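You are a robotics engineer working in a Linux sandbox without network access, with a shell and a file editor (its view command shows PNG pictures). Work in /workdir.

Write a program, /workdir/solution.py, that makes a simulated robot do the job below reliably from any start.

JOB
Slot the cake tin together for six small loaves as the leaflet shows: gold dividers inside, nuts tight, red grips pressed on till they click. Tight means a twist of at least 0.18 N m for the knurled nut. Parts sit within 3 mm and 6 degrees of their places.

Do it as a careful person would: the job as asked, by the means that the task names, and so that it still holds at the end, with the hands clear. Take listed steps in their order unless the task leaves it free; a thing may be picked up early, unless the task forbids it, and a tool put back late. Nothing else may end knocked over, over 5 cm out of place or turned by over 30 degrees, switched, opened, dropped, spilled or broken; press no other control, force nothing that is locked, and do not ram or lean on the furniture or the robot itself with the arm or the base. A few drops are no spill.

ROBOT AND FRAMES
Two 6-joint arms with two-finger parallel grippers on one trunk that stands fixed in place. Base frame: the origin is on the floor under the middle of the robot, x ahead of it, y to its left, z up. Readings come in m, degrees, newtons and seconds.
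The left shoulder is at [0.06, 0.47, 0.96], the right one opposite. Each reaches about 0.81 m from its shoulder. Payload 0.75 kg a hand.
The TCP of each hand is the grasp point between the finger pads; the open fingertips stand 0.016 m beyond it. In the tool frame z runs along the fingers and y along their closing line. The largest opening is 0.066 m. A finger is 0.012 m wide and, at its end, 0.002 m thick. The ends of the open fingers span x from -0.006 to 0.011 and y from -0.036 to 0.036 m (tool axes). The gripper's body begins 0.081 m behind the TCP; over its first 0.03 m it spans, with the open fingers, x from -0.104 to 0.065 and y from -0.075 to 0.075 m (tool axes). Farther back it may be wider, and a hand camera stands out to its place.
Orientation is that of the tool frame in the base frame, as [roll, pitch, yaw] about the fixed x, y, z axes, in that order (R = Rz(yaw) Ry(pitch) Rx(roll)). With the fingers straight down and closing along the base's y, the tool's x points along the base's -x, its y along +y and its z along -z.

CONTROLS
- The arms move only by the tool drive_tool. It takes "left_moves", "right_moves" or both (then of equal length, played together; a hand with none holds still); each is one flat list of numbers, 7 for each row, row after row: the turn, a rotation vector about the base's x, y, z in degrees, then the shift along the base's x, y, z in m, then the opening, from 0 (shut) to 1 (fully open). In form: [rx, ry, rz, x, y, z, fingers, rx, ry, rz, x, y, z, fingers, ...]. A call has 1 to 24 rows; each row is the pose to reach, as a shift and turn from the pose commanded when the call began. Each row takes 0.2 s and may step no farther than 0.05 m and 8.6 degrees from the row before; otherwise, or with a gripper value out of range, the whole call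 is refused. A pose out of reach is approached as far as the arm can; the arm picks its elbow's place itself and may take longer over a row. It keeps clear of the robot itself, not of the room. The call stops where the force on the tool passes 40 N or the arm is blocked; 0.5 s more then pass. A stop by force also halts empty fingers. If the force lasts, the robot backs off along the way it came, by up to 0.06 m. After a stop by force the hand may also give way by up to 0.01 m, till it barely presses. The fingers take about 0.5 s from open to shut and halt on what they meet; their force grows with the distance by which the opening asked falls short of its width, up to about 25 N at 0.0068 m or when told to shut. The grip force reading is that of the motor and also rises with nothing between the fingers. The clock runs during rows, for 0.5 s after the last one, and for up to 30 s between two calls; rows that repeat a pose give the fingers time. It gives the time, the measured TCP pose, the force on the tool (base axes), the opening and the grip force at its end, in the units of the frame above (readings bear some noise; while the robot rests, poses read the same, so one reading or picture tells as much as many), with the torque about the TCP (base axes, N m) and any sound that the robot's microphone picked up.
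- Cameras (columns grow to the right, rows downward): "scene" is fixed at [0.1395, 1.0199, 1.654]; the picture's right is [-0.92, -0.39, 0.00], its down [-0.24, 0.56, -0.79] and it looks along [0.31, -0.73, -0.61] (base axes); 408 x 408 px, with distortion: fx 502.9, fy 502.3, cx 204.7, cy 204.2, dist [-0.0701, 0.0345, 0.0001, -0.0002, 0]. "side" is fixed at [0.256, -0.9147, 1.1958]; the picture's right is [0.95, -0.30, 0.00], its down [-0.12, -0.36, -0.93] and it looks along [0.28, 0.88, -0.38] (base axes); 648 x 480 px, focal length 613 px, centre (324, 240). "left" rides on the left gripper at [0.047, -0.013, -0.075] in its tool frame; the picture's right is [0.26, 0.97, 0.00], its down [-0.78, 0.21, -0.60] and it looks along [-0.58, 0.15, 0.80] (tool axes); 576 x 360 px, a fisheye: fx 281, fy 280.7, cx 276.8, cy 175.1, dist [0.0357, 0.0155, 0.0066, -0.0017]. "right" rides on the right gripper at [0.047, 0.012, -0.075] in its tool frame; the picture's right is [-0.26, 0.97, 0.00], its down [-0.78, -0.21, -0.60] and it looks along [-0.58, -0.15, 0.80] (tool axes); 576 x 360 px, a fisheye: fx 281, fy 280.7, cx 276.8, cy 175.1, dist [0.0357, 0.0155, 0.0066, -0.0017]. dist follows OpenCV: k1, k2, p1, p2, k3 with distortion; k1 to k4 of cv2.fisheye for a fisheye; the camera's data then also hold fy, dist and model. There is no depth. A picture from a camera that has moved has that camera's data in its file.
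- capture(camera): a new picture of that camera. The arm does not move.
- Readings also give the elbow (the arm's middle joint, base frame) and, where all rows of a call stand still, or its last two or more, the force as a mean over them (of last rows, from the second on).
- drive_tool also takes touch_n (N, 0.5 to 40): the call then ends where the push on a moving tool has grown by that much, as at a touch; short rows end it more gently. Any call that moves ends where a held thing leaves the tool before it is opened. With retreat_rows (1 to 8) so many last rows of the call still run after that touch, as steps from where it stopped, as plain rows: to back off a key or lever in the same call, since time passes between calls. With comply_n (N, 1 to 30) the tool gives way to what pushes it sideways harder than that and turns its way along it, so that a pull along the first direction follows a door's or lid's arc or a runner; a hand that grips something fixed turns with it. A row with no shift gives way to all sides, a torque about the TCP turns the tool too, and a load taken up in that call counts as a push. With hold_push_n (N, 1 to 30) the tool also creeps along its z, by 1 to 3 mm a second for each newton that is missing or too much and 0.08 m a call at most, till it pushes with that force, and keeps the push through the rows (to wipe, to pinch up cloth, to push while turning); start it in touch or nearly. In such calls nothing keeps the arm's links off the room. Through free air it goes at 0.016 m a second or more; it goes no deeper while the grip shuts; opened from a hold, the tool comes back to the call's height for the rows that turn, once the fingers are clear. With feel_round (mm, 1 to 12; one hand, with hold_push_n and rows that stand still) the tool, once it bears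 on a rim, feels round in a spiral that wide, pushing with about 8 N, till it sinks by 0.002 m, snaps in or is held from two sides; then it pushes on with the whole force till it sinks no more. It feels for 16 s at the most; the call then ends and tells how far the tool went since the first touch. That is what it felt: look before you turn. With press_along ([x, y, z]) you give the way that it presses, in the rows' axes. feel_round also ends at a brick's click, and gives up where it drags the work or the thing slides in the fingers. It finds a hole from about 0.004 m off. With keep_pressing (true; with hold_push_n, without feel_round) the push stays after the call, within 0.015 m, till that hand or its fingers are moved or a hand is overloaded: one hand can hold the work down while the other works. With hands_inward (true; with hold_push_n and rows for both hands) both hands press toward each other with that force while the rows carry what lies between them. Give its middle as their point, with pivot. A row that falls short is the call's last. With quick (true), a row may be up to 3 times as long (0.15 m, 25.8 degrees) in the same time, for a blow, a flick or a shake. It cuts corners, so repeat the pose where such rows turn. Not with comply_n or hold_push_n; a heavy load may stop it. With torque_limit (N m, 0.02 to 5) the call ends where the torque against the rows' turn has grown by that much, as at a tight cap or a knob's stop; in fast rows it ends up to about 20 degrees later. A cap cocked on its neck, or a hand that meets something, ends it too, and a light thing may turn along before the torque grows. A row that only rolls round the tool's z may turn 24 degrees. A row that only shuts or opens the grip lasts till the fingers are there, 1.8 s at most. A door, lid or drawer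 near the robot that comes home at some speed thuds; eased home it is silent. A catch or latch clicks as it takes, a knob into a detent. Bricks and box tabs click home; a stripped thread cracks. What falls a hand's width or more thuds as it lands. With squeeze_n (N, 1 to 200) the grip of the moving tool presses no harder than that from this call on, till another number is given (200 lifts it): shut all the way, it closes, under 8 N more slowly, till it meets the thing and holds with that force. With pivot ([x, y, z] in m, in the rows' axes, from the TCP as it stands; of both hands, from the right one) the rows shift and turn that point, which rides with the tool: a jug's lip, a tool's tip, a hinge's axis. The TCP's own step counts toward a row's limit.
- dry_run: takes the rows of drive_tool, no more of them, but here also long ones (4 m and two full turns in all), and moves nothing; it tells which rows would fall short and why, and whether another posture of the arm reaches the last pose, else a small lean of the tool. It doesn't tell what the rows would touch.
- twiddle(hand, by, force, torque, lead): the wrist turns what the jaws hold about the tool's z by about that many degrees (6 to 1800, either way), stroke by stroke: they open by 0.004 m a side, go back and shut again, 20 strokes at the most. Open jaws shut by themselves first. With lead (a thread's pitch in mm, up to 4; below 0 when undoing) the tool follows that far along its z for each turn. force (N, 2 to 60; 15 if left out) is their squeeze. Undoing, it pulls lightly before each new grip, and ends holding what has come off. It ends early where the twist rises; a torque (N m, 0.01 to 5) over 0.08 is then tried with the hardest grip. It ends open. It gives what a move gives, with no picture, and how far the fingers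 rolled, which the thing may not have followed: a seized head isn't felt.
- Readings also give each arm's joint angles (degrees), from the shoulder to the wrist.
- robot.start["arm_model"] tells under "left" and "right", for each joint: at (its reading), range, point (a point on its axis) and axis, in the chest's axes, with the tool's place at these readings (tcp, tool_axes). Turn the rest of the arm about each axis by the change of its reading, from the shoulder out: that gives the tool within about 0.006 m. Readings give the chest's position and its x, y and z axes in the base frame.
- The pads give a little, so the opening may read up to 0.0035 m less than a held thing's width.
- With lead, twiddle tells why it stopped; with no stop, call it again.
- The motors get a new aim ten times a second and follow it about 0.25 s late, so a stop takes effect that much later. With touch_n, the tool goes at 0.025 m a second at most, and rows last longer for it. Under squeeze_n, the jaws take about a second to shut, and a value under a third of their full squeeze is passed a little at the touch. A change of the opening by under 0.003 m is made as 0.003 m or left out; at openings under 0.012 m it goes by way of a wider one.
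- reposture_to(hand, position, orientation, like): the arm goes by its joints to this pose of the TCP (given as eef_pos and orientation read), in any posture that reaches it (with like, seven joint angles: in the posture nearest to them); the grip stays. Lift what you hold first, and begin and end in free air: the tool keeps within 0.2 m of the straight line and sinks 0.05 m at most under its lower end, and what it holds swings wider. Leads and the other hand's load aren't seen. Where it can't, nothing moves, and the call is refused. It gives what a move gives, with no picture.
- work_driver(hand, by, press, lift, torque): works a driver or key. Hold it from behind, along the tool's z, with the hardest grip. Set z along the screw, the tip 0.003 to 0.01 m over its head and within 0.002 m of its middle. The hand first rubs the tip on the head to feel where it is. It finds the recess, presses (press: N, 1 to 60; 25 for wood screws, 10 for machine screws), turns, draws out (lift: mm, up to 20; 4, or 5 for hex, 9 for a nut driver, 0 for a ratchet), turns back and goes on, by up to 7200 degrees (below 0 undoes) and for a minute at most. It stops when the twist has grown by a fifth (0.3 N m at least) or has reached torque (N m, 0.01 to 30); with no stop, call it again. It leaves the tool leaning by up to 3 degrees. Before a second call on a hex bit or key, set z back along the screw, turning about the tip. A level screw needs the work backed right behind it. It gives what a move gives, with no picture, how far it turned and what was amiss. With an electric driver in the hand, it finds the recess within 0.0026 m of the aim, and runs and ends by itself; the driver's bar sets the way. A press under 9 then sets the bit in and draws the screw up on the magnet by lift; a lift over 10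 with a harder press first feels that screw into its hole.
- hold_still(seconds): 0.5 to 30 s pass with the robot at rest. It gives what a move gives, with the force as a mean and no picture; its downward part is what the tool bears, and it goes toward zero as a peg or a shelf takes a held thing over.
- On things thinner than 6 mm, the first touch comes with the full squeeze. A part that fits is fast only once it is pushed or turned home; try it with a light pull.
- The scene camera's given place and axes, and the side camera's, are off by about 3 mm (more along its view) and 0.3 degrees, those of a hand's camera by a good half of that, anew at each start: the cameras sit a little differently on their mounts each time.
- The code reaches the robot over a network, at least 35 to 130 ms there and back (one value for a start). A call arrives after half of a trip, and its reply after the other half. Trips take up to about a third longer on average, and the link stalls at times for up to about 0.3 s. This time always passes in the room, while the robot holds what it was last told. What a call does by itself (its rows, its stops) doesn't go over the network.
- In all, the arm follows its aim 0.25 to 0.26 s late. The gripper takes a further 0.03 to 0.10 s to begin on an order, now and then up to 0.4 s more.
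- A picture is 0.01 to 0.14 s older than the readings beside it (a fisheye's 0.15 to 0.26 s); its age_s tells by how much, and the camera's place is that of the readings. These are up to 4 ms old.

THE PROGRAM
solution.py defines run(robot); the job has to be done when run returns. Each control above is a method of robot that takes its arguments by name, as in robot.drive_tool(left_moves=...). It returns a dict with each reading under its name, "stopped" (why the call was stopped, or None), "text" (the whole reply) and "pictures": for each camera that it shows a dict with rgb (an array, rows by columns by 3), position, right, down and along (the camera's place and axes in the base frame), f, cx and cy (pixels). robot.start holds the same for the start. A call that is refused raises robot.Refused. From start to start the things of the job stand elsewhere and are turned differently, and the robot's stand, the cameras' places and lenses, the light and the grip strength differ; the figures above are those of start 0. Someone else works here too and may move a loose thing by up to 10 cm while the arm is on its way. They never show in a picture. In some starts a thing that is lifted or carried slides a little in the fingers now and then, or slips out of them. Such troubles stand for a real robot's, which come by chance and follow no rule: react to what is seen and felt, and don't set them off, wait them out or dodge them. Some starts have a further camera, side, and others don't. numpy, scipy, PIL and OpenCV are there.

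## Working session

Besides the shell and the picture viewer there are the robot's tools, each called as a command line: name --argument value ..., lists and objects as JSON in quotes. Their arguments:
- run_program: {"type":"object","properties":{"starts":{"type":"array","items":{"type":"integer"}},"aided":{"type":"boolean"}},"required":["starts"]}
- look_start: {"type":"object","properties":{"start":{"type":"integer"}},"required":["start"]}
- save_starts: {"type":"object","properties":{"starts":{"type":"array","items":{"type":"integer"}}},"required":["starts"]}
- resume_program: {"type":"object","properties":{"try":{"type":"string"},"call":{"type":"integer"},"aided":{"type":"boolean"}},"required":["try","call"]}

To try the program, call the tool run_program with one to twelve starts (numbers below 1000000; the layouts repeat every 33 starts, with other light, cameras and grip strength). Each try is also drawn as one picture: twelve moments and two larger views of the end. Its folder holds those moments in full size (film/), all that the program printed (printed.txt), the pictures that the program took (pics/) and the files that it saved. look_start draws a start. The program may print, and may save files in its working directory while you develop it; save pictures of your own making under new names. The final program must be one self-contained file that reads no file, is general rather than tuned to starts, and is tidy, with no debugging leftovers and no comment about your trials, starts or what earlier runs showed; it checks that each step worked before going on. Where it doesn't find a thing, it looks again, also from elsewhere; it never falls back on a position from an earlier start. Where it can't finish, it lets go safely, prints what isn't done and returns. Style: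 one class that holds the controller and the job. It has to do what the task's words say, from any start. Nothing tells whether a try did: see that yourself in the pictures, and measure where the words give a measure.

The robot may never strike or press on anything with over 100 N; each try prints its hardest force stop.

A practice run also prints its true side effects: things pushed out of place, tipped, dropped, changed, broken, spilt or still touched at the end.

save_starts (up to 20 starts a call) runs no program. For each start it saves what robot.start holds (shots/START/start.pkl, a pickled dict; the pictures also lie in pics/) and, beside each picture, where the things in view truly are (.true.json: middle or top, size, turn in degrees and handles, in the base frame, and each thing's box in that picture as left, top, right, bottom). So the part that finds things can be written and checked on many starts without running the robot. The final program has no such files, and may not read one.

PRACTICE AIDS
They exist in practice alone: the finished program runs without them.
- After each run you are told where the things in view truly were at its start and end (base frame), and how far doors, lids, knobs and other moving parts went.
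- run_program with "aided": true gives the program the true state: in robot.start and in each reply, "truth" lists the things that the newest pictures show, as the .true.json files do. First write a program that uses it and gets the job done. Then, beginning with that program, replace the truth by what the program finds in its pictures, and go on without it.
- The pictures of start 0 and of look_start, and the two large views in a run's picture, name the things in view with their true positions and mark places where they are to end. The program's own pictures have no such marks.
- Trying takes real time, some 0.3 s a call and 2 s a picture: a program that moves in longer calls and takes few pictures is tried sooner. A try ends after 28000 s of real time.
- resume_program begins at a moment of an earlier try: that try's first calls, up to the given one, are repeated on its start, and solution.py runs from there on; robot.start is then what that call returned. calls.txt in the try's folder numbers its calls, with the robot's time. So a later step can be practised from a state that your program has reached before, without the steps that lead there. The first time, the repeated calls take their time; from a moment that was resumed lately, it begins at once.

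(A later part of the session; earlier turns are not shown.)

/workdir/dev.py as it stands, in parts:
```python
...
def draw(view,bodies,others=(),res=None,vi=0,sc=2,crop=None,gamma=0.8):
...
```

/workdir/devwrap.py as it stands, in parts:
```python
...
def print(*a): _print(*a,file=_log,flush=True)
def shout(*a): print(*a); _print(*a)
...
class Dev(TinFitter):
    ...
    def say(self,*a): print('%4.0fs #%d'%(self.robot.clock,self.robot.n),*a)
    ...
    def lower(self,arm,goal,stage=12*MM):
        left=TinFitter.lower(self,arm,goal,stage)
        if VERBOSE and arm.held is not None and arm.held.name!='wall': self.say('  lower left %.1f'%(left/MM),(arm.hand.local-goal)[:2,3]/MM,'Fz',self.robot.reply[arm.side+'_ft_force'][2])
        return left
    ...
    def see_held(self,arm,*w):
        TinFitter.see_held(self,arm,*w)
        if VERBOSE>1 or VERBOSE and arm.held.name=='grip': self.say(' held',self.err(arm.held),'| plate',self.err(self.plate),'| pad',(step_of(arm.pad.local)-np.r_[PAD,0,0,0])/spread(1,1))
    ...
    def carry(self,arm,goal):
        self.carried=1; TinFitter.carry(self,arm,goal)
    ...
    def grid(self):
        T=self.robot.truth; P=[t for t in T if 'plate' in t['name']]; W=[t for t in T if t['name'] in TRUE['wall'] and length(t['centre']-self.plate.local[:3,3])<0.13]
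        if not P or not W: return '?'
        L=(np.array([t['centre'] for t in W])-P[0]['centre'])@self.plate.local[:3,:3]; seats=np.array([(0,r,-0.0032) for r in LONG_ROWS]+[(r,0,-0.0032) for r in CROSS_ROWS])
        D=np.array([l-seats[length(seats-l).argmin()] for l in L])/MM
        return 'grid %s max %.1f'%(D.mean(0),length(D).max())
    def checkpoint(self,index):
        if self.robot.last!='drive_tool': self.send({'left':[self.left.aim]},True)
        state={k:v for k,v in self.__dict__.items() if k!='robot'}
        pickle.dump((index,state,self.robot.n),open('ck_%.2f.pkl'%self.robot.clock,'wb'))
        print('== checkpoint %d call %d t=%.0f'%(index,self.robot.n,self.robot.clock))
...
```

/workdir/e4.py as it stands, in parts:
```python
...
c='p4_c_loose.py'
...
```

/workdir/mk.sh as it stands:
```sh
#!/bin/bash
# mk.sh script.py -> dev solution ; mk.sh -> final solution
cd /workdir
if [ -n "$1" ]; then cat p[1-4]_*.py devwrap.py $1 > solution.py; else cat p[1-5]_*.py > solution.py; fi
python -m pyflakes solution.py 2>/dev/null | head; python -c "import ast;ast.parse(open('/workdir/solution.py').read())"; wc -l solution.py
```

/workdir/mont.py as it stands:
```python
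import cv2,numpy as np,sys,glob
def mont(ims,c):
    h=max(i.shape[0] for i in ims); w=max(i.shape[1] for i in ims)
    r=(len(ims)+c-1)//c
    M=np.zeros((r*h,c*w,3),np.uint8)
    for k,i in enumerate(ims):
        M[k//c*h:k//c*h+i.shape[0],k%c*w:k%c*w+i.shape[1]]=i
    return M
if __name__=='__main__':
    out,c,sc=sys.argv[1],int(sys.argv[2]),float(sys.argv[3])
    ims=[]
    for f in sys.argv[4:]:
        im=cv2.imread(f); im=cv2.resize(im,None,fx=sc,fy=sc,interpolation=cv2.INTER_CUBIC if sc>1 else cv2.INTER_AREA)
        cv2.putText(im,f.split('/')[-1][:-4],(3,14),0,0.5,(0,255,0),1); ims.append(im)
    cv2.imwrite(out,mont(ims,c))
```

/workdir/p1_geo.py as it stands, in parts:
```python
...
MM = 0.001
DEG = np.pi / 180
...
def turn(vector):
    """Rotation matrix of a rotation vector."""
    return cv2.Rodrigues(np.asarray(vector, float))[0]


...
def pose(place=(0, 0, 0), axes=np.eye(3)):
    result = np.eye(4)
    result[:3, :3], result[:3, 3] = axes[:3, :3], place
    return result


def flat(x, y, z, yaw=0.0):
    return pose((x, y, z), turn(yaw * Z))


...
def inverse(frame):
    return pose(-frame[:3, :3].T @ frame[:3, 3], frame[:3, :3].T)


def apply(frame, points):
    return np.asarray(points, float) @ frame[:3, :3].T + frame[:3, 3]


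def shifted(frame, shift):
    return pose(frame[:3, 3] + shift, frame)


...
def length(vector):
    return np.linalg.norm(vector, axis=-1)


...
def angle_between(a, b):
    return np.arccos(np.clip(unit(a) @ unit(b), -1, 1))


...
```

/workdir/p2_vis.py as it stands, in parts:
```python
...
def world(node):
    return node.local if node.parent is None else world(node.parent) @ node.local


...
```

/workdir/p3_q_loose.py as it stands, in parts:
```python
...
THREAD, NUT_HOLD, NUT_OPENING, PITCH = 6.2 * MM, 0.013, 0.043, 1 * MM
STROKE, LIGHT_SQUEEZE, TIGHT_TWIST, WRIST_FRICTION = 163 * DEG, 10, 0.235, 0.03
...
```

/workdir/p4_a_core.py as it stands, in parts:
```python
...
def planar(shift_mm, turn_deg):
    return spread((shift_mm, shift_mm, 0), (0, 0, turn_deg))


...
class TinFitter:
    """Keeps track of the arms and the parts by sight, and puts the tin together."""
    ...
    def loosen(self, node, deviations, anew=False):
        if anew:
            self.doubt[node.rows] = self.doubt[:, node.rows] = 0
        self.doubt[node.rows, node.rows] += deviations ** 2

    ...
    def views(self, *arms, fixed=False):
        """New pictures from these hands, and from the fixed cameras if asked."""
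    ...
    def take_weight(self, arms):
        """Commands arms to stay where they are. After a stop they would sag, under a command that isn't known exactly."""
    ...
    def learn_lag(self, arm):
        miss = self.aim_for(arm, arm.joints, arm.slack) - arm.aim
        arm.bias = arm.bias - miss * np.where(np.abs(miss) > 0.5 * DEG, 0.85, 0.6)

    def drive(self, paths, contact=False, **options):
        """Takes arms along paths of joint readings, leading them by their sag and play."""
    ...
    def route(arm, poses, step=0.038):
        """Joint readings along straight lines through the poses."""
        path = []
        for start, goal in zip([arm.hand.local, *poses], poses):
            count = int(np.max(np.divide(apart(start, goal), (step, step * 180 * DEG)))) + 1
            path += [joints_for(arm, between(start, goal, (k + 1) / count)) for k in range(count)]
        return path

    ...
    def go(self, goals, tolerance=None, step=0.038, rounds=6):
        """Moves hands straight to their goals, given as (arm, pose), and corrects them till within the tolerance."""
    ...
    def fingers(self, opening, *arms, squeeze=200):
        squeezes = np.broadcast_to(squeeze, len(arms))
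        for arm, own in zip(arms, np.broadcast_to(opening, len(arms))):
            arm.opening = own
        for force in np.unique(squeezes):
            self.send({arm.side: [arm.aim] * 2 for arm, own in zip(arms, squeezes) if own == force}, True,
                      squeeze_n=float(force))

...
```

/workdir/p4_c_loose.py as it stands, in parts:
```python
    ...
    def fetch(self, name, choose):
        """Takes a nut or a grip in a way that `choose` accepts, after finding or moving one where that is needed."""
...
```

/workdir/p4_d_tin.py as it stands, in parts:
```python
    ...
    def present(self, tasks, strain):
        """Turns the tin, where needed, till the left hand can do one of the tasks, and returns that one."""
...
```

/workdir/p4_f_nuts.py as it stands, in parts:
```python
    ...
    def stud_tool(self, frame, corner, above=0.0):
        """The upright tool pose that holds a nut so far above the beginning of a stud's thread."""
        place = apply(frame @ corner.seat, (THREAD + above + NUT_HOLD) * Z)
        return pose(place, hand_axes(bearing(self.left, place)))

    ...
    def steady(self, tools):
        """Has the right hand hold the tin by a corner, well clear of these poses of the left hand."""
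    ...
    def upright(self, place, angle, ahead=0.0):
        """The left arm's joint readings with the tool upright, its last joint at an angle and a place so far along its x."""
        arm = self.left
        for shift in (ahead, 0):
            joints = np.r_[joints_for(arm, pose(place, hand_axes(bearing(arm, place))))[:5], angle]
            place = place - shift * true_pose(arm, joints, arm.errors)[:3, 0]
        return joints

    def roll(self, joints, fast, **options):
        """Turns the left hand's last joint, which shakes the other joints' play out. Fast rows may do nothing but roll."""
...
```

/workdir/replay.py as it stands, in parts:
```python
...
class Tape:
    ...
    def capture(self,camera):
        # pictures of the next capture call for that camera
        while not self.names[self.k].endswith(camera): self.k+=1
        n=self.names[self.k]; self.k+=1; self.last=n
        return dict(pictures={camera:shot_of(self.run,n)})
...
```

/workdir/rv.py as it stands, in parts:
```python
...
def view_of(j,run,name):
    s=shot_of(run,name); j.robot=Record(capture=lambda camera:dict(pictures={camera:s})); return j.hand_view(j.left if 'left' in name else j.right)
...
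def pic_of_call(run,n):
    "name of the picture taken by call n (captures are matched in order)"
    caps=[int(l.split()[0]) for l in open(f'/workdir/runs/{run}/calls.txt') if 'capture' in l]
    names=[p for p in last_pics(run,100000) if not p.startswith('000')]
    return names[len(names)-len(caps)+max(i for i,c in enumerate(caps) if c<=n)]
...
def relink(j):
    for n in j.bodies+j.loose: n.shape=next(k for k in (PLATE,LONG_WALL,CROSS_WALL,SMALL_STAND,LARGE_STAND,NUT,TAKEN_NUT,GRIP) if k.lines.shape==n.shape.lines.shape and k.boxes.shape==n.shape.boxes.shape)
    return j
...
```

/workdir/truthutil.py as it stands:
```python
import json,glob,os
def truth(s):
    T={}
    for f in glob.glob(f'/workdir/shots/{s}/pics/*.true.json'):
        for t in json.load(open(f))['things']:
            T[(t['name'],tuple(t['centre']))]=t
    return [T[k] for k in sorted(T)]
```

```bash
cd /workdir && cat > lg.sh <<'EOF'
#!/bin/bash
# lg.sh run [from-pattern]: condensed log
grep -v -E "checkpoint|^ *[0-9]+s #[0-9]+    " runs/$1/log.txt | sed -n "/${2:-offset}/,\$p" | sed -E 's/ RuntimeError.*\/([a-z_]+:[0-9]+\/[a-z_]+:[0-9]+)$/ \1/' | awk '/lower left/{printf "%s ", $5; next}{print}' | cut -c1-${3:-170}
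EOF
chmod +x lg.sh; ./lg.sh 051_start47; echo; ./lg.sh 051_start37 | grep -v search; for s in 41 44 50; do ./lg.sh 051_start$s | grep -E "started|!!|stop|offset"; done
```

```text
 473s #376  offset 0.7 grid [0.8 0.4 0.2] max 1.6
3.0  529s #420   started True [0.3 0.5]
 636s #473 nut True ['84@821', '-', '-', '-'] [ 2.2 -1.2 -0. ] y0.0 t0 grid [ 1.  -0.6  0.2] max 1.9
 650s #478   look_again nut [469.9 462.6 747.5] lean -0 calls 4 [ 2.7 -1.1 -0. ] y37.0 t0 | old [ 2.9 -2.4  0.5] y37.0 t0
2.4  696s #516   started True [0.5 0.4]
 831s #584 nut True ['85@821', '-', '-', '244@821'] [ 1.8 -1.3 -0. ] y0.3 t0 grid [ 0.9 -0.3  0.2] max 1.4
 857s #600  close False [('l', '0.0', array([ 1.4, -1.7,  9.4])), ('r', '24.9', array([ 1. , -1.5,  0.4]))]
 900s #629 turned [385.  -33.1] -76 off [ 1.3 -7.3] 0.2 [ 1.3 -0.3 -0. ] y-0.5 t0 ['80@821', '-', '-', '244@821']
2.0  953s #667   started True [2.  2.5]
1059s #726 nut True ['80@821', '118@821', '-', '243@821'] [ 1.5 -1.3 -0. ] y-0.3 t0 grid [1.7 0.1 0.2] max 2.2
1062s #727 move nut [281.2 154.3 753.7] [ 1.2 -0.7 -0.3] y-50.1 t33
1079s #737  close False [('l', '41.0', array([-11.1,  -1.1,  35. ]))]
1083s #741  moved False [(array([281.3, 154.8, 752.9]), '[ 1.3 -0.2 -1.1] y-50.1 t33')]
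1083s #741 move nut [281.3 154.8 752.9] [ 1.3 -0.2 -1.1] y-50.1 t33
1094s #750  close False [('l', '41.0', array([-2.2,  0.6, 15.4]))]
1098s #754  moved False [(array([280.9, 155. , 754.2]), '[0.9 0.  0.2] y-50.1 t33')]
1098s #754 move nut [280.9 155.  754.2] [0.9 0.  0.2] y-50.1 t33
1108s #763  close False [('l', '41.0', array([-34.9,   8.1,  29.6]))]
1113s #767  moved False [(array([281.2, 154.9, 752.5]), '[ 1.2 -0.1 -1.5] y-50.1 t33')]
1113s #767 move nut [281.2 154.9 752.5] [ 1.2 -0.1 -1.5] y-50.1 t33
1142s #777   search 4 views  ['g[ 2.9 -1.  -0.1] ', 'g[ 2.8 -0.6  0.4] ', 'n[ 1.5 -0.1  0.3] ']
1142s #777   look_again nut [281.2 154.9 752.5] lean 24 calls 10 [ 1.5 -0.1  0.3] y-50.1 t33 | old [ 1.2 -0.1 -1.5] y-50.1 t33
1169s #785   search 3 views  ['g[ 2.9 -1.  -0.1] ', 'n[ 2.  -0.6 -1.8] ', 'g[ 2.3 -0.7  0.4] ']
1169s #785   look_again nut [281.5 154.9 754.3] lean 40 calls 8 [ 2.  -0.6 -1.8] y-50.2 t33 | old [ 1.5 -0.1  0.3] y-50.1 t33
1200s #799  close False [('l', '41.0', array([-261.7,  187.5,  127.2]))]
   look 804 l 0.00 n0 strain 0.0 - - - - - - - - - - - - -
   look 814 l 0.33 n25 strain 1.3 32 - - - - - - - - - - - -
   look 816 l 0.00 n0 strain 0.0 - - - - - - - - - - - - -
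   look 819 l 0.00 n0 strain 0.0 - - - - - - - - - - - - -
   look 823 l 0.00 n0 strain 0.0 - - - - - - - - - - - - -
   look 827 l 0.00 n0 strain 0.0 - - - - - - - - - - - - -
   look 831 l 0.00 n0 strain 0.0 - - - - - - - - - - - - -
   look 835 l 0.00 n0 strain 0.0 - - - - - - - - - - - - -
   look 839 l 0.00 n0 strain 0.0 - - - - - - - - - - - - -
   look 842 l 0.00 n0 strain 0.0 - - - - - - - - - - - - -
   look 846 l 0.00 n0 strain 0.0 - - - - - - - - - - - - -
   look 850 l 0.00 n0 strain 0.0 - - - - - - - - - - - - -
   look 854 l 0.00 n0 strain 0.0 - - - - - - - - - - - - -
   look 857 l 0.00 n0 strain 0.0 - - - - - - - - - - - - -
   look 860 l 0.00 n0 strain 0.0 - - - - - - - - - - - - -
   look 863 l 0.00 n0 strain 0.0 - - - - - - - - - - - - -
   look 866 l 0.00 n0 strain 0.0 - - - - - - - - - - - - -
   look 870 l 0.00 n0 strain 0.0 - - - - - - - - - - - - -
   look 873 l 0.00 n0 strain 0.0 - - - - - - - - - - - - -
   look 876 l 0.00 n0 strain 0.0 - - - - - - - - - - - - -
   look 879 l 0.00 n0 strain 0.0 - - - - - - - - - - - - -
   look 883 l 0.00 n0 strain 0.0 - - - - - - - - - - - - -
   look 887 l 0.00 n0 strain 0.0 - - - - - - - - - - - - -
   look 891 l 0.00 n0 strain 0.0 - - - - - - - - - - - - -
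1310s #891   search 43 views MISSING ['g[ 2.9 -1.  -0.1] ', 'g[ 2.4 -0.5  0.4] ']
1310s #891   look_again nut [281.1 154.6 753.8] lean 32 calls 90 None | old [ 1.1 -0.4 -0.2] y-50.1 t33
1310s #891  moved False [(array([395.4, 224.5, 759.4]), '[ 2.4 -0.5  0.4] y-0.2 t0')]
   look 894 l 0.00 n0 strain 0.0 - - - - - - - - - - - - -
   look 897 l 0.00 n0 strain 0.0 - - - - - - - - - - - - -
   look 900 l 0.00 n0 strain 0.0 - - - - - - - - - - - - -
   look 903 l 0.00 n0 strain 0.0 - - - - - - - - - - - - -
   look 906 l 0.00 n0 strain 0.0 - - - - - - - - - - - - -
   look 910 l 0.00 n0 strain 0.0 - - - - - - - - - - - - -
   look 926 l 0.41 n223 strain 1.5 73 27 14 - - 57 14 31 37 37 - - 27
1386s #932   search 20 views  ['g[ 3.4 -1.1  0.4] ', 'n[ 0.7 -0.6 -6.5] ', 'g[ 2.7 -0.6 -0. ] ']
1394s #938 move nut [281.6 154.1 752.4] [ 1.6 -0.9 -1.6] y-50.2 t33
1412s #948   search 3 views  ['g[ 3.5 -0.8  0.4] ', 'g[ 2.7 -0.6 -0. ] ', 'n[ 2.4 -0.1 -1.8] ']
1412s #948   look_again nut [281.6 154.1 752.4] lean 24 calls 10 [ 2.4 -0.1 -1.8] y-50.2 t33 | old [ 1.6 -0.9 -1.6] y-50.2 t33
1425s #953   search 1 views  ['g[ 3.5 -0.9  0.4] ', 'n[ 2.3 -0.2  0.2] ', 'g[ 2.2 -0.8  0.1] ']
1425s #953   look_again nut [282.4 154.9 752.2] lean 24 calls 5 [ 2.3 -0.2  0.2] y-50.1 t33 | old [ 2.4 -0.1 -1.8] y-50.2 t33
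   look 955 l 0.00 n0 strain 0.0 - - - - - - - - - - - - -
   look 958 l 0.00 n0 strain 0.0 - - - - - - - - - - - - -
   look 960 l 0.00 n0 strain 0.0 - - - - - - - - - - - - -
   look 969 l 0.00 n0 strain 0.0 - - - - - - - - - - - - -
   look 971 l 0.00 n0 strain 0.0 - - - - - - - - - - - - -
   look 977 l 0.00 n0 strain 0.0 - - - - - - - - - - - - -
   look 979 l 0.00 n0 strain 0.0 - - - - - - - - - - - - -
   look 982 l 0.00 n0 strain 0.0 - - - - - - - - - - - - -
   look 985 l 0.00 n0 strain 0.0 - - - - - - - - - - - - -
1490s #988   search 16 views  ['g[2.9 0.5 0.4] ', 'g[ 2.2 -0.8  0.1] ', 'n[ 1.5 -1.3 -2.7] ']
1490s #988   look_again nut [282.3 154.8 754.2] lean 40 calls 35 [ 1.5 -1.3 -2.7] y-50.4 t33 | old [ 2.3 -0.2  0.2] y-50.1 t33
1500s #990 !! Refused nuts:2652/fit_all:2649/fit_nut_on:2804/fit_nut_on:2421/fetch:1829/move_part:2796/move_part:1802/take:1762/close_on:2782/close_on:1470/go:1432/drive:
Trouble: row 21 steps farther than a row can; nothing moved
1500s #990 !! Refused recover:2591/free_hands:2566/relax:1457/drive:1375/send:1314/call:2694/call:68/_answer:54
Trouble: row 1 steps farther than a row can; nothing moved
   look 999 l 0.00 n0 strain 0.0 - - - - - - - - - - - - -
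1508s #1002 calibrate left [ 0.4  0.  -0.  -1.9  1.4  2. ] [ 0.4  0.  -0.  -1.9  1.4  2. ]
1508s #1002 recovered [ 1.  -1.5  0. ] y-0.4 t0
1517s #1003 move nut [281.5 153.7 751.3] [ 1.5 -1.3 -2.7] y-50.4 t33
   look 1008 l 0.00 n0 strain 0.0 - - - - - - - - - - - - -
   look 1011 l 0.00 n0 strain 0.0 - - - - - - - - - - - - -
   look 1015 l 0.00 n0 strain 0.0 - - - - - - - - - - - - -
   look 1018 l 0.00 n0 strain 0.0 - - - - - - - - - - - - -
   look 1026 l 0.28 n4 strain 0.3 - - - - - - - - - - - - -
   look 1029 l 0.00 n0 strain 0.0 - - - - - - - - - - - - -
   look 1035 l 0.00 n0 strain 0.0 - - - - - - - - - - - - -
   look 1051 l 0.00 n0 strain 0.0 - - - - - - - - - - - - -
   look 1054 l 0.00 n0 strain 0.0 - - - - - - - - - - - - -
1594s #1057   search 24 views  ['g[ 2.2 -0.8  0.1] ', 'n[ 1.5 -0.6 -0.1] ', 'g[ 1.7 -1.2  0.4] ']
1594s #1057   look_again nut [281.5 153.7 751.3] lean 32 calls 54 [ 1.5 -0.6 -0.1] y-50.1 t33 | old [ 1.5 -1.3 -2.7] y-50.4 t33
   look 1060 l 0.00 n0 strain 0.0 - - - - - - - - - - - - -
   look 1064 l 0.00 n0 strain 0.0 - - - - - - - - - - - - -
   look 1067 l 0.00 n0 strain 0.0 - - - - - - - - - - - - -
1635s #1074   search 7 views  ['g[ 2.3 -2.2  0.4] ', 'g[ 2.9 -1.1 -0. ] ', 'n[-0.6 -1.2 -6.5] ']
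1635s #1074   look_again nut [281.5 154.4 753.9] lean 40 calls 17 [-0.6 -1.2 -6.5] y-50.1 t33 | old [ 1.5 -0.6 -0.1] y-50.1 t33
   look 1078 l 0.00 n0 strain 0.0 - - - - - - - - - - - - -
   look 1081 l 0.00 n0 strain 0.0 - - - - - - - - - - - - -
   look 1084 l 0.00 n0 strain 0.0 - - - - - - - - - - - - -
   look 1087 l 0.00 n0 strain 0.0 - - - - - - - - - - - - -
   look 1091 l 0.00 n0 strain 0.0 - - - - - - - - - - - - -
   look 1094 l 0.00 n0 strain 0.0 - - - - - - - - - - - - -
   look 1097 l 0.00 n0 strain 0.0 - - - - - - - - - - - - -
   look 1100 l 0.00 n0 strain 0.0 - - - - - - - - - - - - -
   look 1103 l 0.00 n0 strain 0.0 - - - - - - - - - - - - -
   look 1106 l 0.00 n0 strain 0.0 - - - - - - - - - - - - -
   look 1109 l 0.00 n0 strain 0.0 - - - - - - - - - - - - -
   look 1123 l 0.00 n0 strain 0.0 - - - - - - - - - - - - -
   look 1138 l 0.00 n0 strain 0.0 - - - - - - - - - - - - -
   look 1142 l 0.00 n0 strain 0.0 - - - - - - - - - - - - -
   look 1145 l 0.00 n0 strain 0.0 - - - - - - - - - - - - -
   look 1156 l 0.25 n2 strain 0.2 - - - - - - - - - - - - -
   look 1159 l 0.47 n0 strain 0.1 - - - - - - - - - - - - -
   look 1162 l 0.35 n0 strain 0.2 - - - - - - - - - - - - -
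1746s #1162   search 43 views MISSING ['g[ 2.4 -1.9  0.4] ', 'g[ 2.9 -1.1 -0. ] ']
1746s #1162   look_again nut [279.4 153.8 747.5] lean -0 calls 88 None | old [-0.6 -1.2 -6.5] y-50.1 t33
1746s #1162  moved False [(array([349.9, 490.9, 748. ]), '[ 2.9 -1.1 -0. ] y0.0 t90')]
   look 1167 l 0.00 n0 strain 0.0 - - - - - - - - - - - - -
   look 1170 l 0.00 n0 strain 0.0 - - - - - - - - - - - - -
   look 1173 l 0.00 n0 strain 0.0 - - - - - - - - - - - - -
   look 1176 l 0.00 n0 strain 0.0 - - - - - - - - - - - - -
   look 1179 l 0.00 n0 strain 0.0 - - - - - - - - - - - - -
   look 1182 l 0.00 n0 strain 0.0 - - - - - - - - - - - - -
   look 1185 l 0.00 n0 strain 0.0 - - - - - - - - - - - - -
   look 1188 l 0.00 n0 strain 0.0 - - - - - - - - - - - - -
   look 1191 l 0.00 n0 strain 0.0 - - - - - - - - - - - - -
   look 1194 l 0.00 n0 strain 0.0 - - - - - - - - - - - - -
   look 1197 l 0.00 n0 strain 0.0 - - - - - - - - - - - - -
   look 1200 l 0.00 n0 strain 0.0 - - - - - - - - - - - - -
   look 1203 l 0.00 n0 strain 0.0 - - - - - - - - - - - - -
   look 1206 l 0.00 n0 strain 0.0 - - - - - - - - - - - - -
   look 1217 l 0.44 n64 strain 1.9 - 72 - - - - - 14 - - - - -
   look 1219 l 0.34 n67 strain 2.5 - 66 - - - - - 15 - - - - -
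   look 1221 l 0.35 n68 strain 1.0 - 69 - - - - - 12 - - - - -
1831s #1221   search 29 views MISSING ['g[ 2.4 -2.   0.4] ', 'g[ 2.9 -1.1 -0. ] ']
1831s #1221 !! fit_nut_on:2421/fetch:1825
Trouble: can't find another nut
   look 1228 l 0.39 n25 strain 1.4 - - - - - - - 49 - - - - -
1838s #1231 calibrate left [ 0.4  0.  -0.  -1.9  1.5  2. ] [ 0.4  0.  -0.  -1.9  1.5  2. ]
1838s #1231 recovered [ 1.4 -2.2  0. ] y-0.6 t0
   [stop] 1859s row 7 (left hand): the force on the tool passed its limit at 49 
1859s #1237 !! fly:1417/drive:1378
Trouble: a move was stopped: stopped in row 7 (left hand): the force on the tool passed its limit at 49 N (the readings are from after the stop); the commanded pose is no
1859s #1237 !! Refused recover:2591/free_hands:2566/relax:1457/drive:1375/send:1314/call:2694/call:68/_answer:54
Trouble: row 1 steps farther than a row can; nothing moved
   look 1246 l 0.00 n0 strain 0.0 - - - - - - - - - - - - -
1874s #1249 calibrate left [ 0.4  0.  -0.  -1.9  1.5  2. ] [-1.8 -0.8 -0.3  3.5 -0.4 10.5]
1874s #1249 recovered [ 1.6 -1.2  0. ] y0.1 t0
   [stop] 1886s row 11 (left hand): the arm was blocked (hand on something outsi
1892s #1252 !! fly:1417/drive:1378
CRASH 1892s KeyboardInterrupt() script:2835/persist:2752/persist:2612/logged:2751/tb:2756
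end calls 1252 t 1891.7

 465s #383  offset 0.7 grid [0.2 0.2 0.2] max 1.1
6.3 5.3 5.8 5.6 5.5 5.5 1.3  557s #469   started True [0.2 0.3]
 663s #526 nut True ['159@821', '-', '-', '-'] [ 1.8 -2.9  0. ] y0.4 t0 grid [-3.5  0.3  0.2] max 3.9
7.0 3.1  722s #576   started True [0.1 0.4]
 843s #638 nut True ['159@821', '-', '-', '217@821'] [ 1.6 -2.2  0. ] y0.5 t0 grid [-3.5 -0.1  0.2] max 4.2
 890s #663 turned [385.   55.5] 2 off [2.5 0.6] -1.8 [ 0.5 -2.9  0. ] y-0.3 t0 ['157@821', '-', '-', '217@821']
6.0 4.5  958s #712   started True [0.7 0.8]
1083s #781 nut True ['157@821', '68@821', '-', '216@821'] [ 0.8 -2.9  0. ] y-0.2 t0 grid [-3.6 -0.1  0.2] max 4.2
1085s #782 move nut [279.1 469.9 752.1] [ 3.1 -2.1 -0.9] y-37.0 t30
-1.5 1110s #800  moved True [(array([343. , 377.1, 754.8]), '[ 1.  -1.9 -0.2] y60.0 t0')]
7.1 2.8 1177s #856   started True [ 0.2 -0. ]
1288s #915 nut True ['158@821', '69@821', '190@821', '219@821'] [ 0.9 -1.9  0. ] y0.5 t0 grid [-3.6  0.7  0.2] max 4.3
1290s #916 move grip [421.4 396.2 756. ] [ 1.4 -2.8  0. ] y0.4 t90
0.5 1332s #938  moved True [(array([389.7, 351.8, 759.2]), '[ 0.7 -3.2  0.2] y-0.1 t0')]
1362s #954  held [ 0.5 -2.8 -1.2] y-0.2 t0 | plate [ 0.7 -1.9  0. ] y0.5 t0 | pad [-0.1 -0.4 -0.8 -0.2  0.9  0. ]
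1369s #962  held [ 0.7 -2.9 -0.5] y-0.4 t1 | plate [ 0.8 -1.8  0. ] y0.6 t0 | pad [-0.1 -0.3 -0.9 -0.3  0.9 -0. ]
0.1    [sound] 1387s #980 snap
1388s #981  press True steps 9 sank 0.4 lean 8
1390s #985 grip grid [-3.9  0.   0.2] max 4.2
1393s #986 move grip [387.2 266.6 755.8] [ 2.2 -1.4 -0.2] y-0.4 t90
1.0 1439s #1010  moved True [(array([412.4, 288.7, 759.3]), '[ 1.4 -3.3  0.3] y0.0 t0')]
1471s #1029 !! see_held:2740/see_held:2153
Trouble: can't see the grip in the hand
-1.6 1493s #1044 recovered [ 0.9 -2.6  0. ] y0.5 t0
1515s #1065  held [ 0.4 -2.3 -0.5] y0.3 t0 | plate [ 1.  -2.7  0. ] y0.5 t0 | pad [-0.8 -0.7 -0.6 -0.2 -1.3  0.1]
1526s #1079 !! see_held:2740/see_held:2153
Trouble: can't see the grip in the hand
0.6 1546s #1093 recovered [ 1.  -2.6  0. ] y0.5 t0
1566s #1112  held [ 1.7 -2.3 -0.6] y0.5 t0 | plate [ 1.1 -2.6  0. ] y0.5 t0 | pad [-1.8 -0.7 -1.8 -0.2  3.3 -0.3]
1578s #1126 !! see_held:2740/see_held:2153
Trouble: can't see the grip in the hand
-0.8 1600s #1141 recovered [ 0.7 -2.5  0. ] y0.4 t0
1624s #1164  held [ 1.3 -2.8  0.2] y-0.0 t1 | plate [ 1.  -2.5  0. ] y0.5 t0 | pad [-0.6 -0.7 -0.8 -0.3  3.1 -0.6]
1630s #1172  held [ 1.8 -2.6 -0.8] y0.3 t3 | plate [ 1.  -2.4  0. ] y0.4 t0 | pad [-0.5 -0.6 -1.  -0.3  3.5 -0.7]
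1.4    [sound] 1645s #1187 snap
1646s #1188  press True steps 7 sank 1.3 lean 2
1648s #1192 grip grid [-3.   0.   0.2] max 3.2
1657s #1196 stand [-4.6  6.7] [ 0.1 -0.9  0. ] y-0.3 t0
1662s #1199 stand [ -1.3 -27.8] [ 0.6 -3.4  0. ] y89.6 t0
END wall 2.8 3.0 3.2 3.0 3.0 3.0 3.0 | nut 1.0 1.4 1.1 0.3 | grip 3.0 3.3 | tilt 0 | s 8 | l 28 ["1471:can't see the grip in the hand", "1525:can't see the grip in the ha
end calls 1204 t 1665.4
 589s #474  offset 0.6 grid [1.  0.2 0.2] max 1.7
6.6 2.2  645s #522   started True [0.1 0.1]
2.6  826s #643   started True [0.9 1.1]
1.9 1019s #761   started True [0.3 0.5]
   [stop] 1176s row 24 (right hand): the held thing left the tool; the commanded
2.9 1278s #939   started True [0.1 0.1]
   [stop] 1305s row 3 (right hand): the held thing left the tool; the commanded 
 453s #359  offset 0.7 grid [-0.4 -0.4  0.2] max 1.1
5.6 8.2 7.9 7.9 4.2  526s #434   started True [0.3 0.2]
6.8 8.1 3.8  739s #579   started True [1.1 1. ]
3.6  892s #673   started True [0.4 0.4]
3.5 1074s #785   started True [2.7 1.1]
 536s #424  offset -0.1 grid [ 0.1 -1.1  0.2] max 1.8
3.0  587s #465   started True [0.6 0.7]
   [stop] 729s row 16 (left hand): the held thing left the tool; the commanded 
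2.2  834s #616   started True [0.7 1. ]
3.9 1012s #732   started True [0.7 0.8]
3.0 1252s #874   started True [1.1 1.1]
```

```bash
cd /workdir
grep -n -E "^(STROKE|THREAD|LIGHT_SQ|NUT_HOLD|NUT_OPENING|TIGHT|NUT_RADIUS|NUT |NUT,|TAKEN|PITCH|WRIST_FR)" p*.py; sed -n '/^def nut_shape/,/^def /p' p3_q_loose.py | head -20; grep "checkpoint 6" runs/051_start{43,37,44,55}/log.txt | cut -c1-80
```

```text
p3_q_loose.py:5:NUT_RADIUS, NUT_HALF = 13.4 * MM, 7.5 * MM
p3_q_loose.py:7:THREAD, NUT_HOLD, NUT_OPENING, PITCH = 6.2 * MM, 0.013, 0.043, 1 * MM
p3_q_loose.py:8:STROKE, LIGHT_SQUEEZE, TIGHT_TWIST, WRIST_FRICTION = 163 * DEG, 10, 0.235, 0.03
p3_q_loose.py:38:NUT, TAKEN_NUT, GRIP = nut_shape(True), nut_shape(False), grip_shape()
def nut_shape(on_wood):
    """A nut around its middle, with the face that shows towards z: seen from afar on the wood, or from close by."""
    if on_wood:
        rim, hole = ring(NUT_HALF * Z, NUT_RADIUS, 0, 28), ring(NUT_HALF * Z, 2.9 * MM, 0, 10, trust=0.7)
        rim[:, 13] = 1
    else:
        face = (NUT_HALF - MM) * Z
        rim, hole = ring(face, 13.1 * MM, 0, 28, trust=0.6), ring(face, 3.25 * MM, 0, 16, trust=1.5)
    core = np.array([0.68 * NUT_RADIUS, 0.68 * NUT_RADIUS, rim[0, 2]])
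    shape = make_shape([rim, hole], [(-core, core)])
    shape.points = np.vstack([rim[:, :3], rim[::2, :3] * (1, 1, -1)])
    return shape


def grip_shape():
runs/051_start43/log.txt:== checkpoint 6 call 411 t=502
runs/051_start37/log.txt:== checkpoint 6 call 384 t=467
runs/051_start37/log.txt:== checkpoint 6 call 527 t=665
runs/051_start37/log.txt:== checkpoint 6 call 639 t=845
runs/051_start37/log.txt:== checkpoint 6 call 782 t=1085
runs/051_start37/log.txt:== checkpoint 6 call 916 t=1290
runs/051_start44/log.txt:== checkpoint 6 call 360 t=456
runs/051_start44/log.txt:== checkpoint 6 call 496 t=640
runs/051_start44/log.txt:== checkpoint 6 call 637 t=843
runs/051_start44/log.txt:== checkpoint 6 call 729 t=1001
runs/051_start44/log.txt:== checkpoint 6 call 843 t=1174
runs/051_start55/log.txt:== checkpoint 6 call 422 t=537
runs/051_start55/log.txt:== checkpoint 6 call 568 t=746
runs/051_start55/log.txt:== checkpoint 6 call 733 t=989
runs/051_start55/log.txt:== checkpoint 6 call 908 t=1258
runs/051_start55/log.txt:== checkpoint 6 call 1087 t=1578
runs/051_start55/log.txt:== checkpoint 6 call 1137 t=1707
runs/051_start55/log.txt:== checkpoint 6 call 1187 t=1827
```

```bash
cd /workdir && cat > s8.py <<'EOF'
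VERBOSE=0; KEEP=False; MOST=0
def dump(j,tag):
    pickle.dump((0,{k:v for k,v in j.__dict__.items() if k not in('robot','weigh')},j.robot.n),open('%s_%d.pkl'%(tag,j.robot.n),'wb'))
def tr(j,cap=True):
    if cap: j.robot.capture(camera='left')
    T=j.robot.truth; P=[t for t in T if 'plate' in t['name']][0]; N=min((t for t in T if 'nut' in t['name']),key=lambda t:length(t['centre']-j.left.hand.local[:3,3]))
    return 'n%d,%d,%d/t%d p%d/t%d h%.1f'%(*np.round(np.array(N['centre'])*1000),N['tilt'],round(P['centre'][2]*1000),P['tilt'],j.left.hand.local[2,3]*1000-13)
def script(j,index):
    j.take_weight(j.arms); j.index=index; arm=j.left
    corner=j.present([c for c in j.corners if not c.done],j.stud_strain)
    j.fetch("nut", j.choose_nut_hold)
    tool = j.stud_tool(j.plate.local, corner)
    j.steady(np.array([tool @ flat(0, 0, 0, angle * DEG) for angle in range(0, 360, 30)]))
    j.carry(arm, shifted(j.stud_tool(j.plate.local, corner) @ flat(0, 0, 0, -100 * DEG), 0.025 * Z))
    j.checkpoint(6); nut=arm.held
    for k,(dx,dy) in enumerate([(0,0),(0,0),(1.2,0),(0,1.2),(-1.2,0),(0,-1.2),(2.4,0),(0,2.4),(-2.4,0),(0,-2.4),(0,0)]):
        j.see_held(arm)
        stud = apply(j.plate.local @ corner.seat, THREAD * Z)
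        tool = shifted(arm.hand.local, stud + MM*np.array([dx,dy,0]) - world(nut)[:3, 3])
        tool = pose(tool[:3, 3], turn(np.cross(tool[:3, 2], -Z)) @ tool[:3, :3])
        j.go([(arm, shifted(tool, (14 if k==0 else 7) * MM * Z))], 0.7 * MM, 0.012)
        if k==0: continue
        left=j.lower(arm, shifted(tool, -3 * MM * Z), 6 * MM); miss=(arm.hand.local-tool)[:2,3]/MM; a=tr(j); ang=arm.joints[5]
        j.fingers(0, arm, squeeze=LIGHT_SQUEEZE)
        j.roll(j.upright(arm.hand.local[:3, 3], STROKE), True, torque_limit=0.17)
        before=arm.hand.local; dump(j,'b'); j.views(arm,j.right); b=tr(j,0)
        j.drive({arm.side: j.route(arm, [shifted(before, 6 * MM * Z)])}, True); dump(j,'a'); j.views(arm,j.right); c=tr(j,0)
        j.drive({arm.side: j.route(arm, [before])}, True)
        j.roll(j.upright(before[:3, 3]+MM*Z, -STROKE), True); d=tr(j)
        j.drive({arm.side: j.route(arm, [shifted(arm.hand.local, 6 * MM * Z)])}, True); e=tr(j)
        j.say(dx,dy,miss,'left %.1f'%(left/MM),'|',a,'| turned',b,'| pulled',c,'| undone',d,'| up',e)
        j.roll(j.upright(arm.hand.local[:3, 3], -100*DEG), True); j.learn_lag(arm)
    shout('END',j.grid())
EOF
./mk.sh s8.py
```

```text
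2862 solution.py
```

resume_program --try "051_start43" --call 411 --aided true

```text
start 43: the program ran to its end; ended at 716 s after 232 calls; force stops 0; side effects: tin floor is still touched; tin nut3 is still touched; picture: runs/052_start43/film.png
truly, at the start (base frame, m): tin floor plate middle [0.523, 0.029, 0.782], turned -83.0 degrees; side wall middle [0.565, 0.33, 0.783], turned -90.0 degrees; side wall middle [0.675, 0.33, 0.783], turned -90.0 degrees; middle divider middle [0.62, 0.33, 0.783], turned -90.0 degrees; end wall middle [0.534, -0.176, 0.783], turned -3.0 degrees; end wall middle [0.527, -0.296, 0.783], turned -3.0 degrees; cross divider middle [0.53, -0.236, 0.783], turned -3.0 degrees; cross divider middle [0.524, -0.356, 0.783], turned -3.0 degrees; knurled nut middle [0.498, 0.401, 0.755], turned 109.0 degrees; knurled nut middle [0.486, 0.353, 0.755], turned 13.0 degrees; knurled nut middle [0.441, 0.287, 0.755], turned 79.0 degrees; knurled nut middle [0.375, 0.206, 0.752], turned -127.0 degrees; tin grip middle [0.386, 0.494, 0.748], turned 33.0 degrees; tin grip middle [0.388, 0.293, 0.756], turned -43.0 degrees; small wall stand middle [0.545, 0.33, 0.754], turned -90.0 degrees
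truly, at the end (base frame, m): tin floor plate middle [0.399, 0.025, 0.782], turned -51.0 degrees; side wall middle [0.331, -0.034, 0.779], turned -50.0 degrees; side wall middle [0.467, 0.085, 0.779], turned -51.0 degrees; middle divider middle [0.399, 0.025, 0.779], turned -50.0 degrees; end wall middle [0.456, -0.044, 0.779], turned 41.0 degrees; end wall middle [0.342, 0.095, 0.779], turned 41.0 degrees; cross divider middle [0.418, 0.002, 0.779], turned 41.0 degrees; cross divider middle [0.38, 0.049, 0.779], turned 41.0 degrees; knurled nut middle [0.461, 0.407, 0.755], turned 108.0 degrees; knurled nut middle [0.448, 0.359, 0.755], turned 12.0 degrees; knurled nut middle [0.402, 0.294, 0.755], turned 78.0 degrees; knurled nut middle [0.403, 0.161, 0.837], turned -110.0 degrees; tin grip middle [0.386, 0.494, 0.748], turned 33.0 degrees; tin grip middle [0.349, 0.301, 0.756], turned -43.0 degrees; small wall stand middle [0.506, 0.336, 0.754], turned -91.0 degrees; large wall stand middle [0.527, -0.301, 0.754], turned -92.0 degrees
CRASH 716s RuntimeError("can't see the nut in the hand") script:2846/see_held:2740/see_held:2153
```

```bash
cd /workdir && cat runs/052_start43/log.txt | cut -c1-260
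```

```text
== checkpoint 6 call 433 t=530
 552s #459 0 0 [ 1.8 -1.4] left 8.8 | n404,155,832/t0 p782/t0 h827.7 | turned n404,155,832/t1 p782/t0 h827.3 | pulled n404,156,837/t1 p782/t0 h832.2 | undone n404,154,835/t1 p782/t0 h831.0 | up n403,155,840/t1 p782/t0 h835.5
 574s #484 1.2 0 [-0.1  0.4] left 3.0 | n403,156,829/t12 p782/t0 h821.8 | turned n402,156,827/t0 p782/t0 h819.2 | pulled n399,157,827/t0 p782/t0 h819.3 | undone n401,156,828/t0 p782/t0 h819.9 | up n399,157,832/t0 p782/t0 h824.9
 592s #504 0 1.2 [ 1.5 -1.1] left 8.4 | n403,157,832/t0 p782/t0 h824.4 | turned n402,157,832/t1 p782/t0 h824.2 | pulled n400,159,837/t1 p782/t0 h829.1 | undone n401,155,834/t1 p782/t0 h826.1 | up n400,155,839/t1 p782/t0 h831.3
 611s #525 -1.2 0 [ 0.7 -0.8] left 2.3 | n400,156,827/t0 p782/t0 h817.2 | turned n399,157,827/t0 p782/t0 h816.8 | pulled n396,158,827/t0 p782/t0 h818.2 | undone n399,156,828/t0 p782/t0 h818.7 | up n398,156,830/t0 p782/t0 h821.8
 631s #547 0 -1.2 [ 0.6 -2.1] left 5.2 | n402,150,831/t16 p782/t0 h819.0 | turned n397,149,833/t5 p782/t0 h820.1 | pulled n396,150,837/t5 p782/t0 h823.8 | undone n397,146,838/t4 p782/t0 h824.9 | up n397,146,843/t4 p782/t0 h829.9
 654s #571 2.4 0 [ 0.2 -0.7] left 4.0 | n403,151,831/t10 p782/t0 h816.4 | turned n399,150,833/t7 p782/t0 h816.9 | pulled n396,151,837/t7 p782/t0 h820.6 | undone n400,149,839/t7 p782/t0 h820.0 | up n399,150,843/t7 p782/t0 h823.4
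 671s #589 0 2.4 [1.5 0.3] left 8.9 | n401,153,836/t6 p782/t0 h816.8 | turned n396,153,839/t8 p782/t0 h817.1 | pulled n396,153,845/t8 p782/t0 h823.8 | undone n398,154,841/t8 p782/t0 h819.3 | up n397,154,846/t8 p782/t0 h824.4
 690s #611 -2.4 0 [ 1.1 -0.8] left 11.1 | n398,149,838/t7 p782/t0 h816.5 | turned n403,163,839/t7 p782/t0 h817.5 | pulled n400,165,840/t6 p782/t0 h818.2 | undone n393,151,839/t8 p782/t0 h817.1 | up n390,151,840/t8 p782/t0 h818.1
   [stop] 709s row 8 (left hand): the arm was blocked; the commanded pose is no
 711s #637 0 -2.4 [-0.8 -3.8] left 11.6 | n402,149,838/t7 p782/t0 h815.8 | turned n407,150,834/t6 p782/t0 h814.6 | pulled n408,151,835/t6 p782/t0 h816.2 | undone n399,150,832/t6 p782/t0 h813.2 | up n397,151,833/t6 p782/t0 h814.0
CRASH 716s RuntimeError("can't see the nut in the hand") script:2846/see_held:2740/see_held:2153
end calls 643 t 716.0
```

```bash
cd /workdir && cat > t21.py <<'EOF'
from rv import *
np.set_printoptions(precision=1,suppress=True,linewidth=200)
run='052_start43'
def load(f):
    _,state,n=pickle.load(open(f,'rb')); j=TinFitter.__new__(TinFitter); j.__dict__.update(state); return relink(j),n
ims=[]
for f in sorted(glob.glob(f'runs/{run}/[ab]_*.pkl'),key=lambda f:int(f.split('_')[-1][:-4])):
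    j,n=load(f); names=[pic_of_call(run,n+1),pic_of_call(run,n+2)]
    out=[]
    for use in (1,2):
        j,n=load(f); V=[view_of(j,run,x) for x in names][:use]; j.views=lambda *a,**k:V; j.go=lambda *a,**k:None
        nut=j.left.held; c=min(j.corners,key=lambda c:length((j.plate.local@c.seat-world(nut))[:3,3]))
        j.loosen(j.plate,planar(2,0.7))
        try: j.see_held(j.left); ok='ok'
        except RuntimeError: ok='NO'
        rel=inverse(j.plate.local@c.seat)@world(nut)
        out.append('%s %s t%.0f'%(ok,(rel[:3,3]-THREAD*Z)/MM,angle_between(rel[:3,2],Z)/DEG))
    print(os.path.basename(f),names[0],' | '.join(out))
    if f.split('/')[-1][0]=='b' and len(ims)<8: ims+=[draw(V[0],[nut],sc=2,crop=(170,90,410,290),gamma=0.6),draw(V[1],[nut],sc=2,crop=(170,0,410,200),gamma=0.6)]
cv2.imwrite('v/a.png',np.vstack([np.hstack(ims[0::2]),np.hstack(ims[1::2])]))
EOF
python t21.py
```

```text
b_449.pkl 491_left ok [-2.6 -1.5  4.7] t1 | ok [-2.5 -1.5  4.7] t1
a_452.pkl 494_left ok [-1.  -1.1  9.1] t0 | ok [-0.9 -1.   9.1] t0
b_474.pkl 517_left ok [-0.3  1.2 -0.1] t0 | ok [-0.2  1.2 -0.1] t0
a_477.pkl 520_left ok [-0.   1.3 -0.5] t0 | ok [ 0.   1.3 -0.5] t0
b_494.pkl 537_left ok [-1.9 -1.7  7.5] t1 | ok [-1.8 -1.7  7.5] t1
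a_497.pkl 540_left ok [ 1.4 -0.8 10.1] t0 | ok [ 1.4 -0.8 10.2] t0
b_515.pkl 559_left ok [2.2 0.3 2. ] t1 | ok [2.1 0.8 1.6] t1
a_518.pkl 562_left ok [4.7 1.  0.9] t2 | ok [2.3 1.4 1.5] t2
b_537.pkl 582_left ok [0.9 7.1 4.5] t2 | ok [0.2 7.4 5. ] t3
a_540.pkl 585_left ok [4.4 8.  8. ] t2 | ok [2.  7.3 9.2] t3
b_561.pkl 606_left ok [1.4 5.7 3.2] t1 | ok [1.5 5.7 3.1] t1
a_564.pkl 609_left ok [6.1 7.  7.3] t1 | ok [2.1 5.9 6.7] t2
b_579.pkl 625_left ok [8.9 6.5 8.5] t1 | ok [6.9 5.6 8.6] t1
a_582.pkl 628_left ok [ 8.5  6.6 15. ] t1 | ok [ 6.4  5.8 15.5] t1
b_601.pkl 647_left ok [ 10.5 -15.8  11.4] t1 | ok [ 11.2 -13.6   9. ] t1
a_604.pkl 650_left ok [ 14.1 -12.3   9.9] t1 | ok [ 14.  -12.4   9.8] t1
b_626.pkl 673_left NO [-7.6  2.7  6.3] t1 | NO [-7.6  2.7  6.3] t1
a_629.pkl 676_left NO [-7.2  1.5  8. ] t1 | NO [-7.2  1.5  8. ] t1
```

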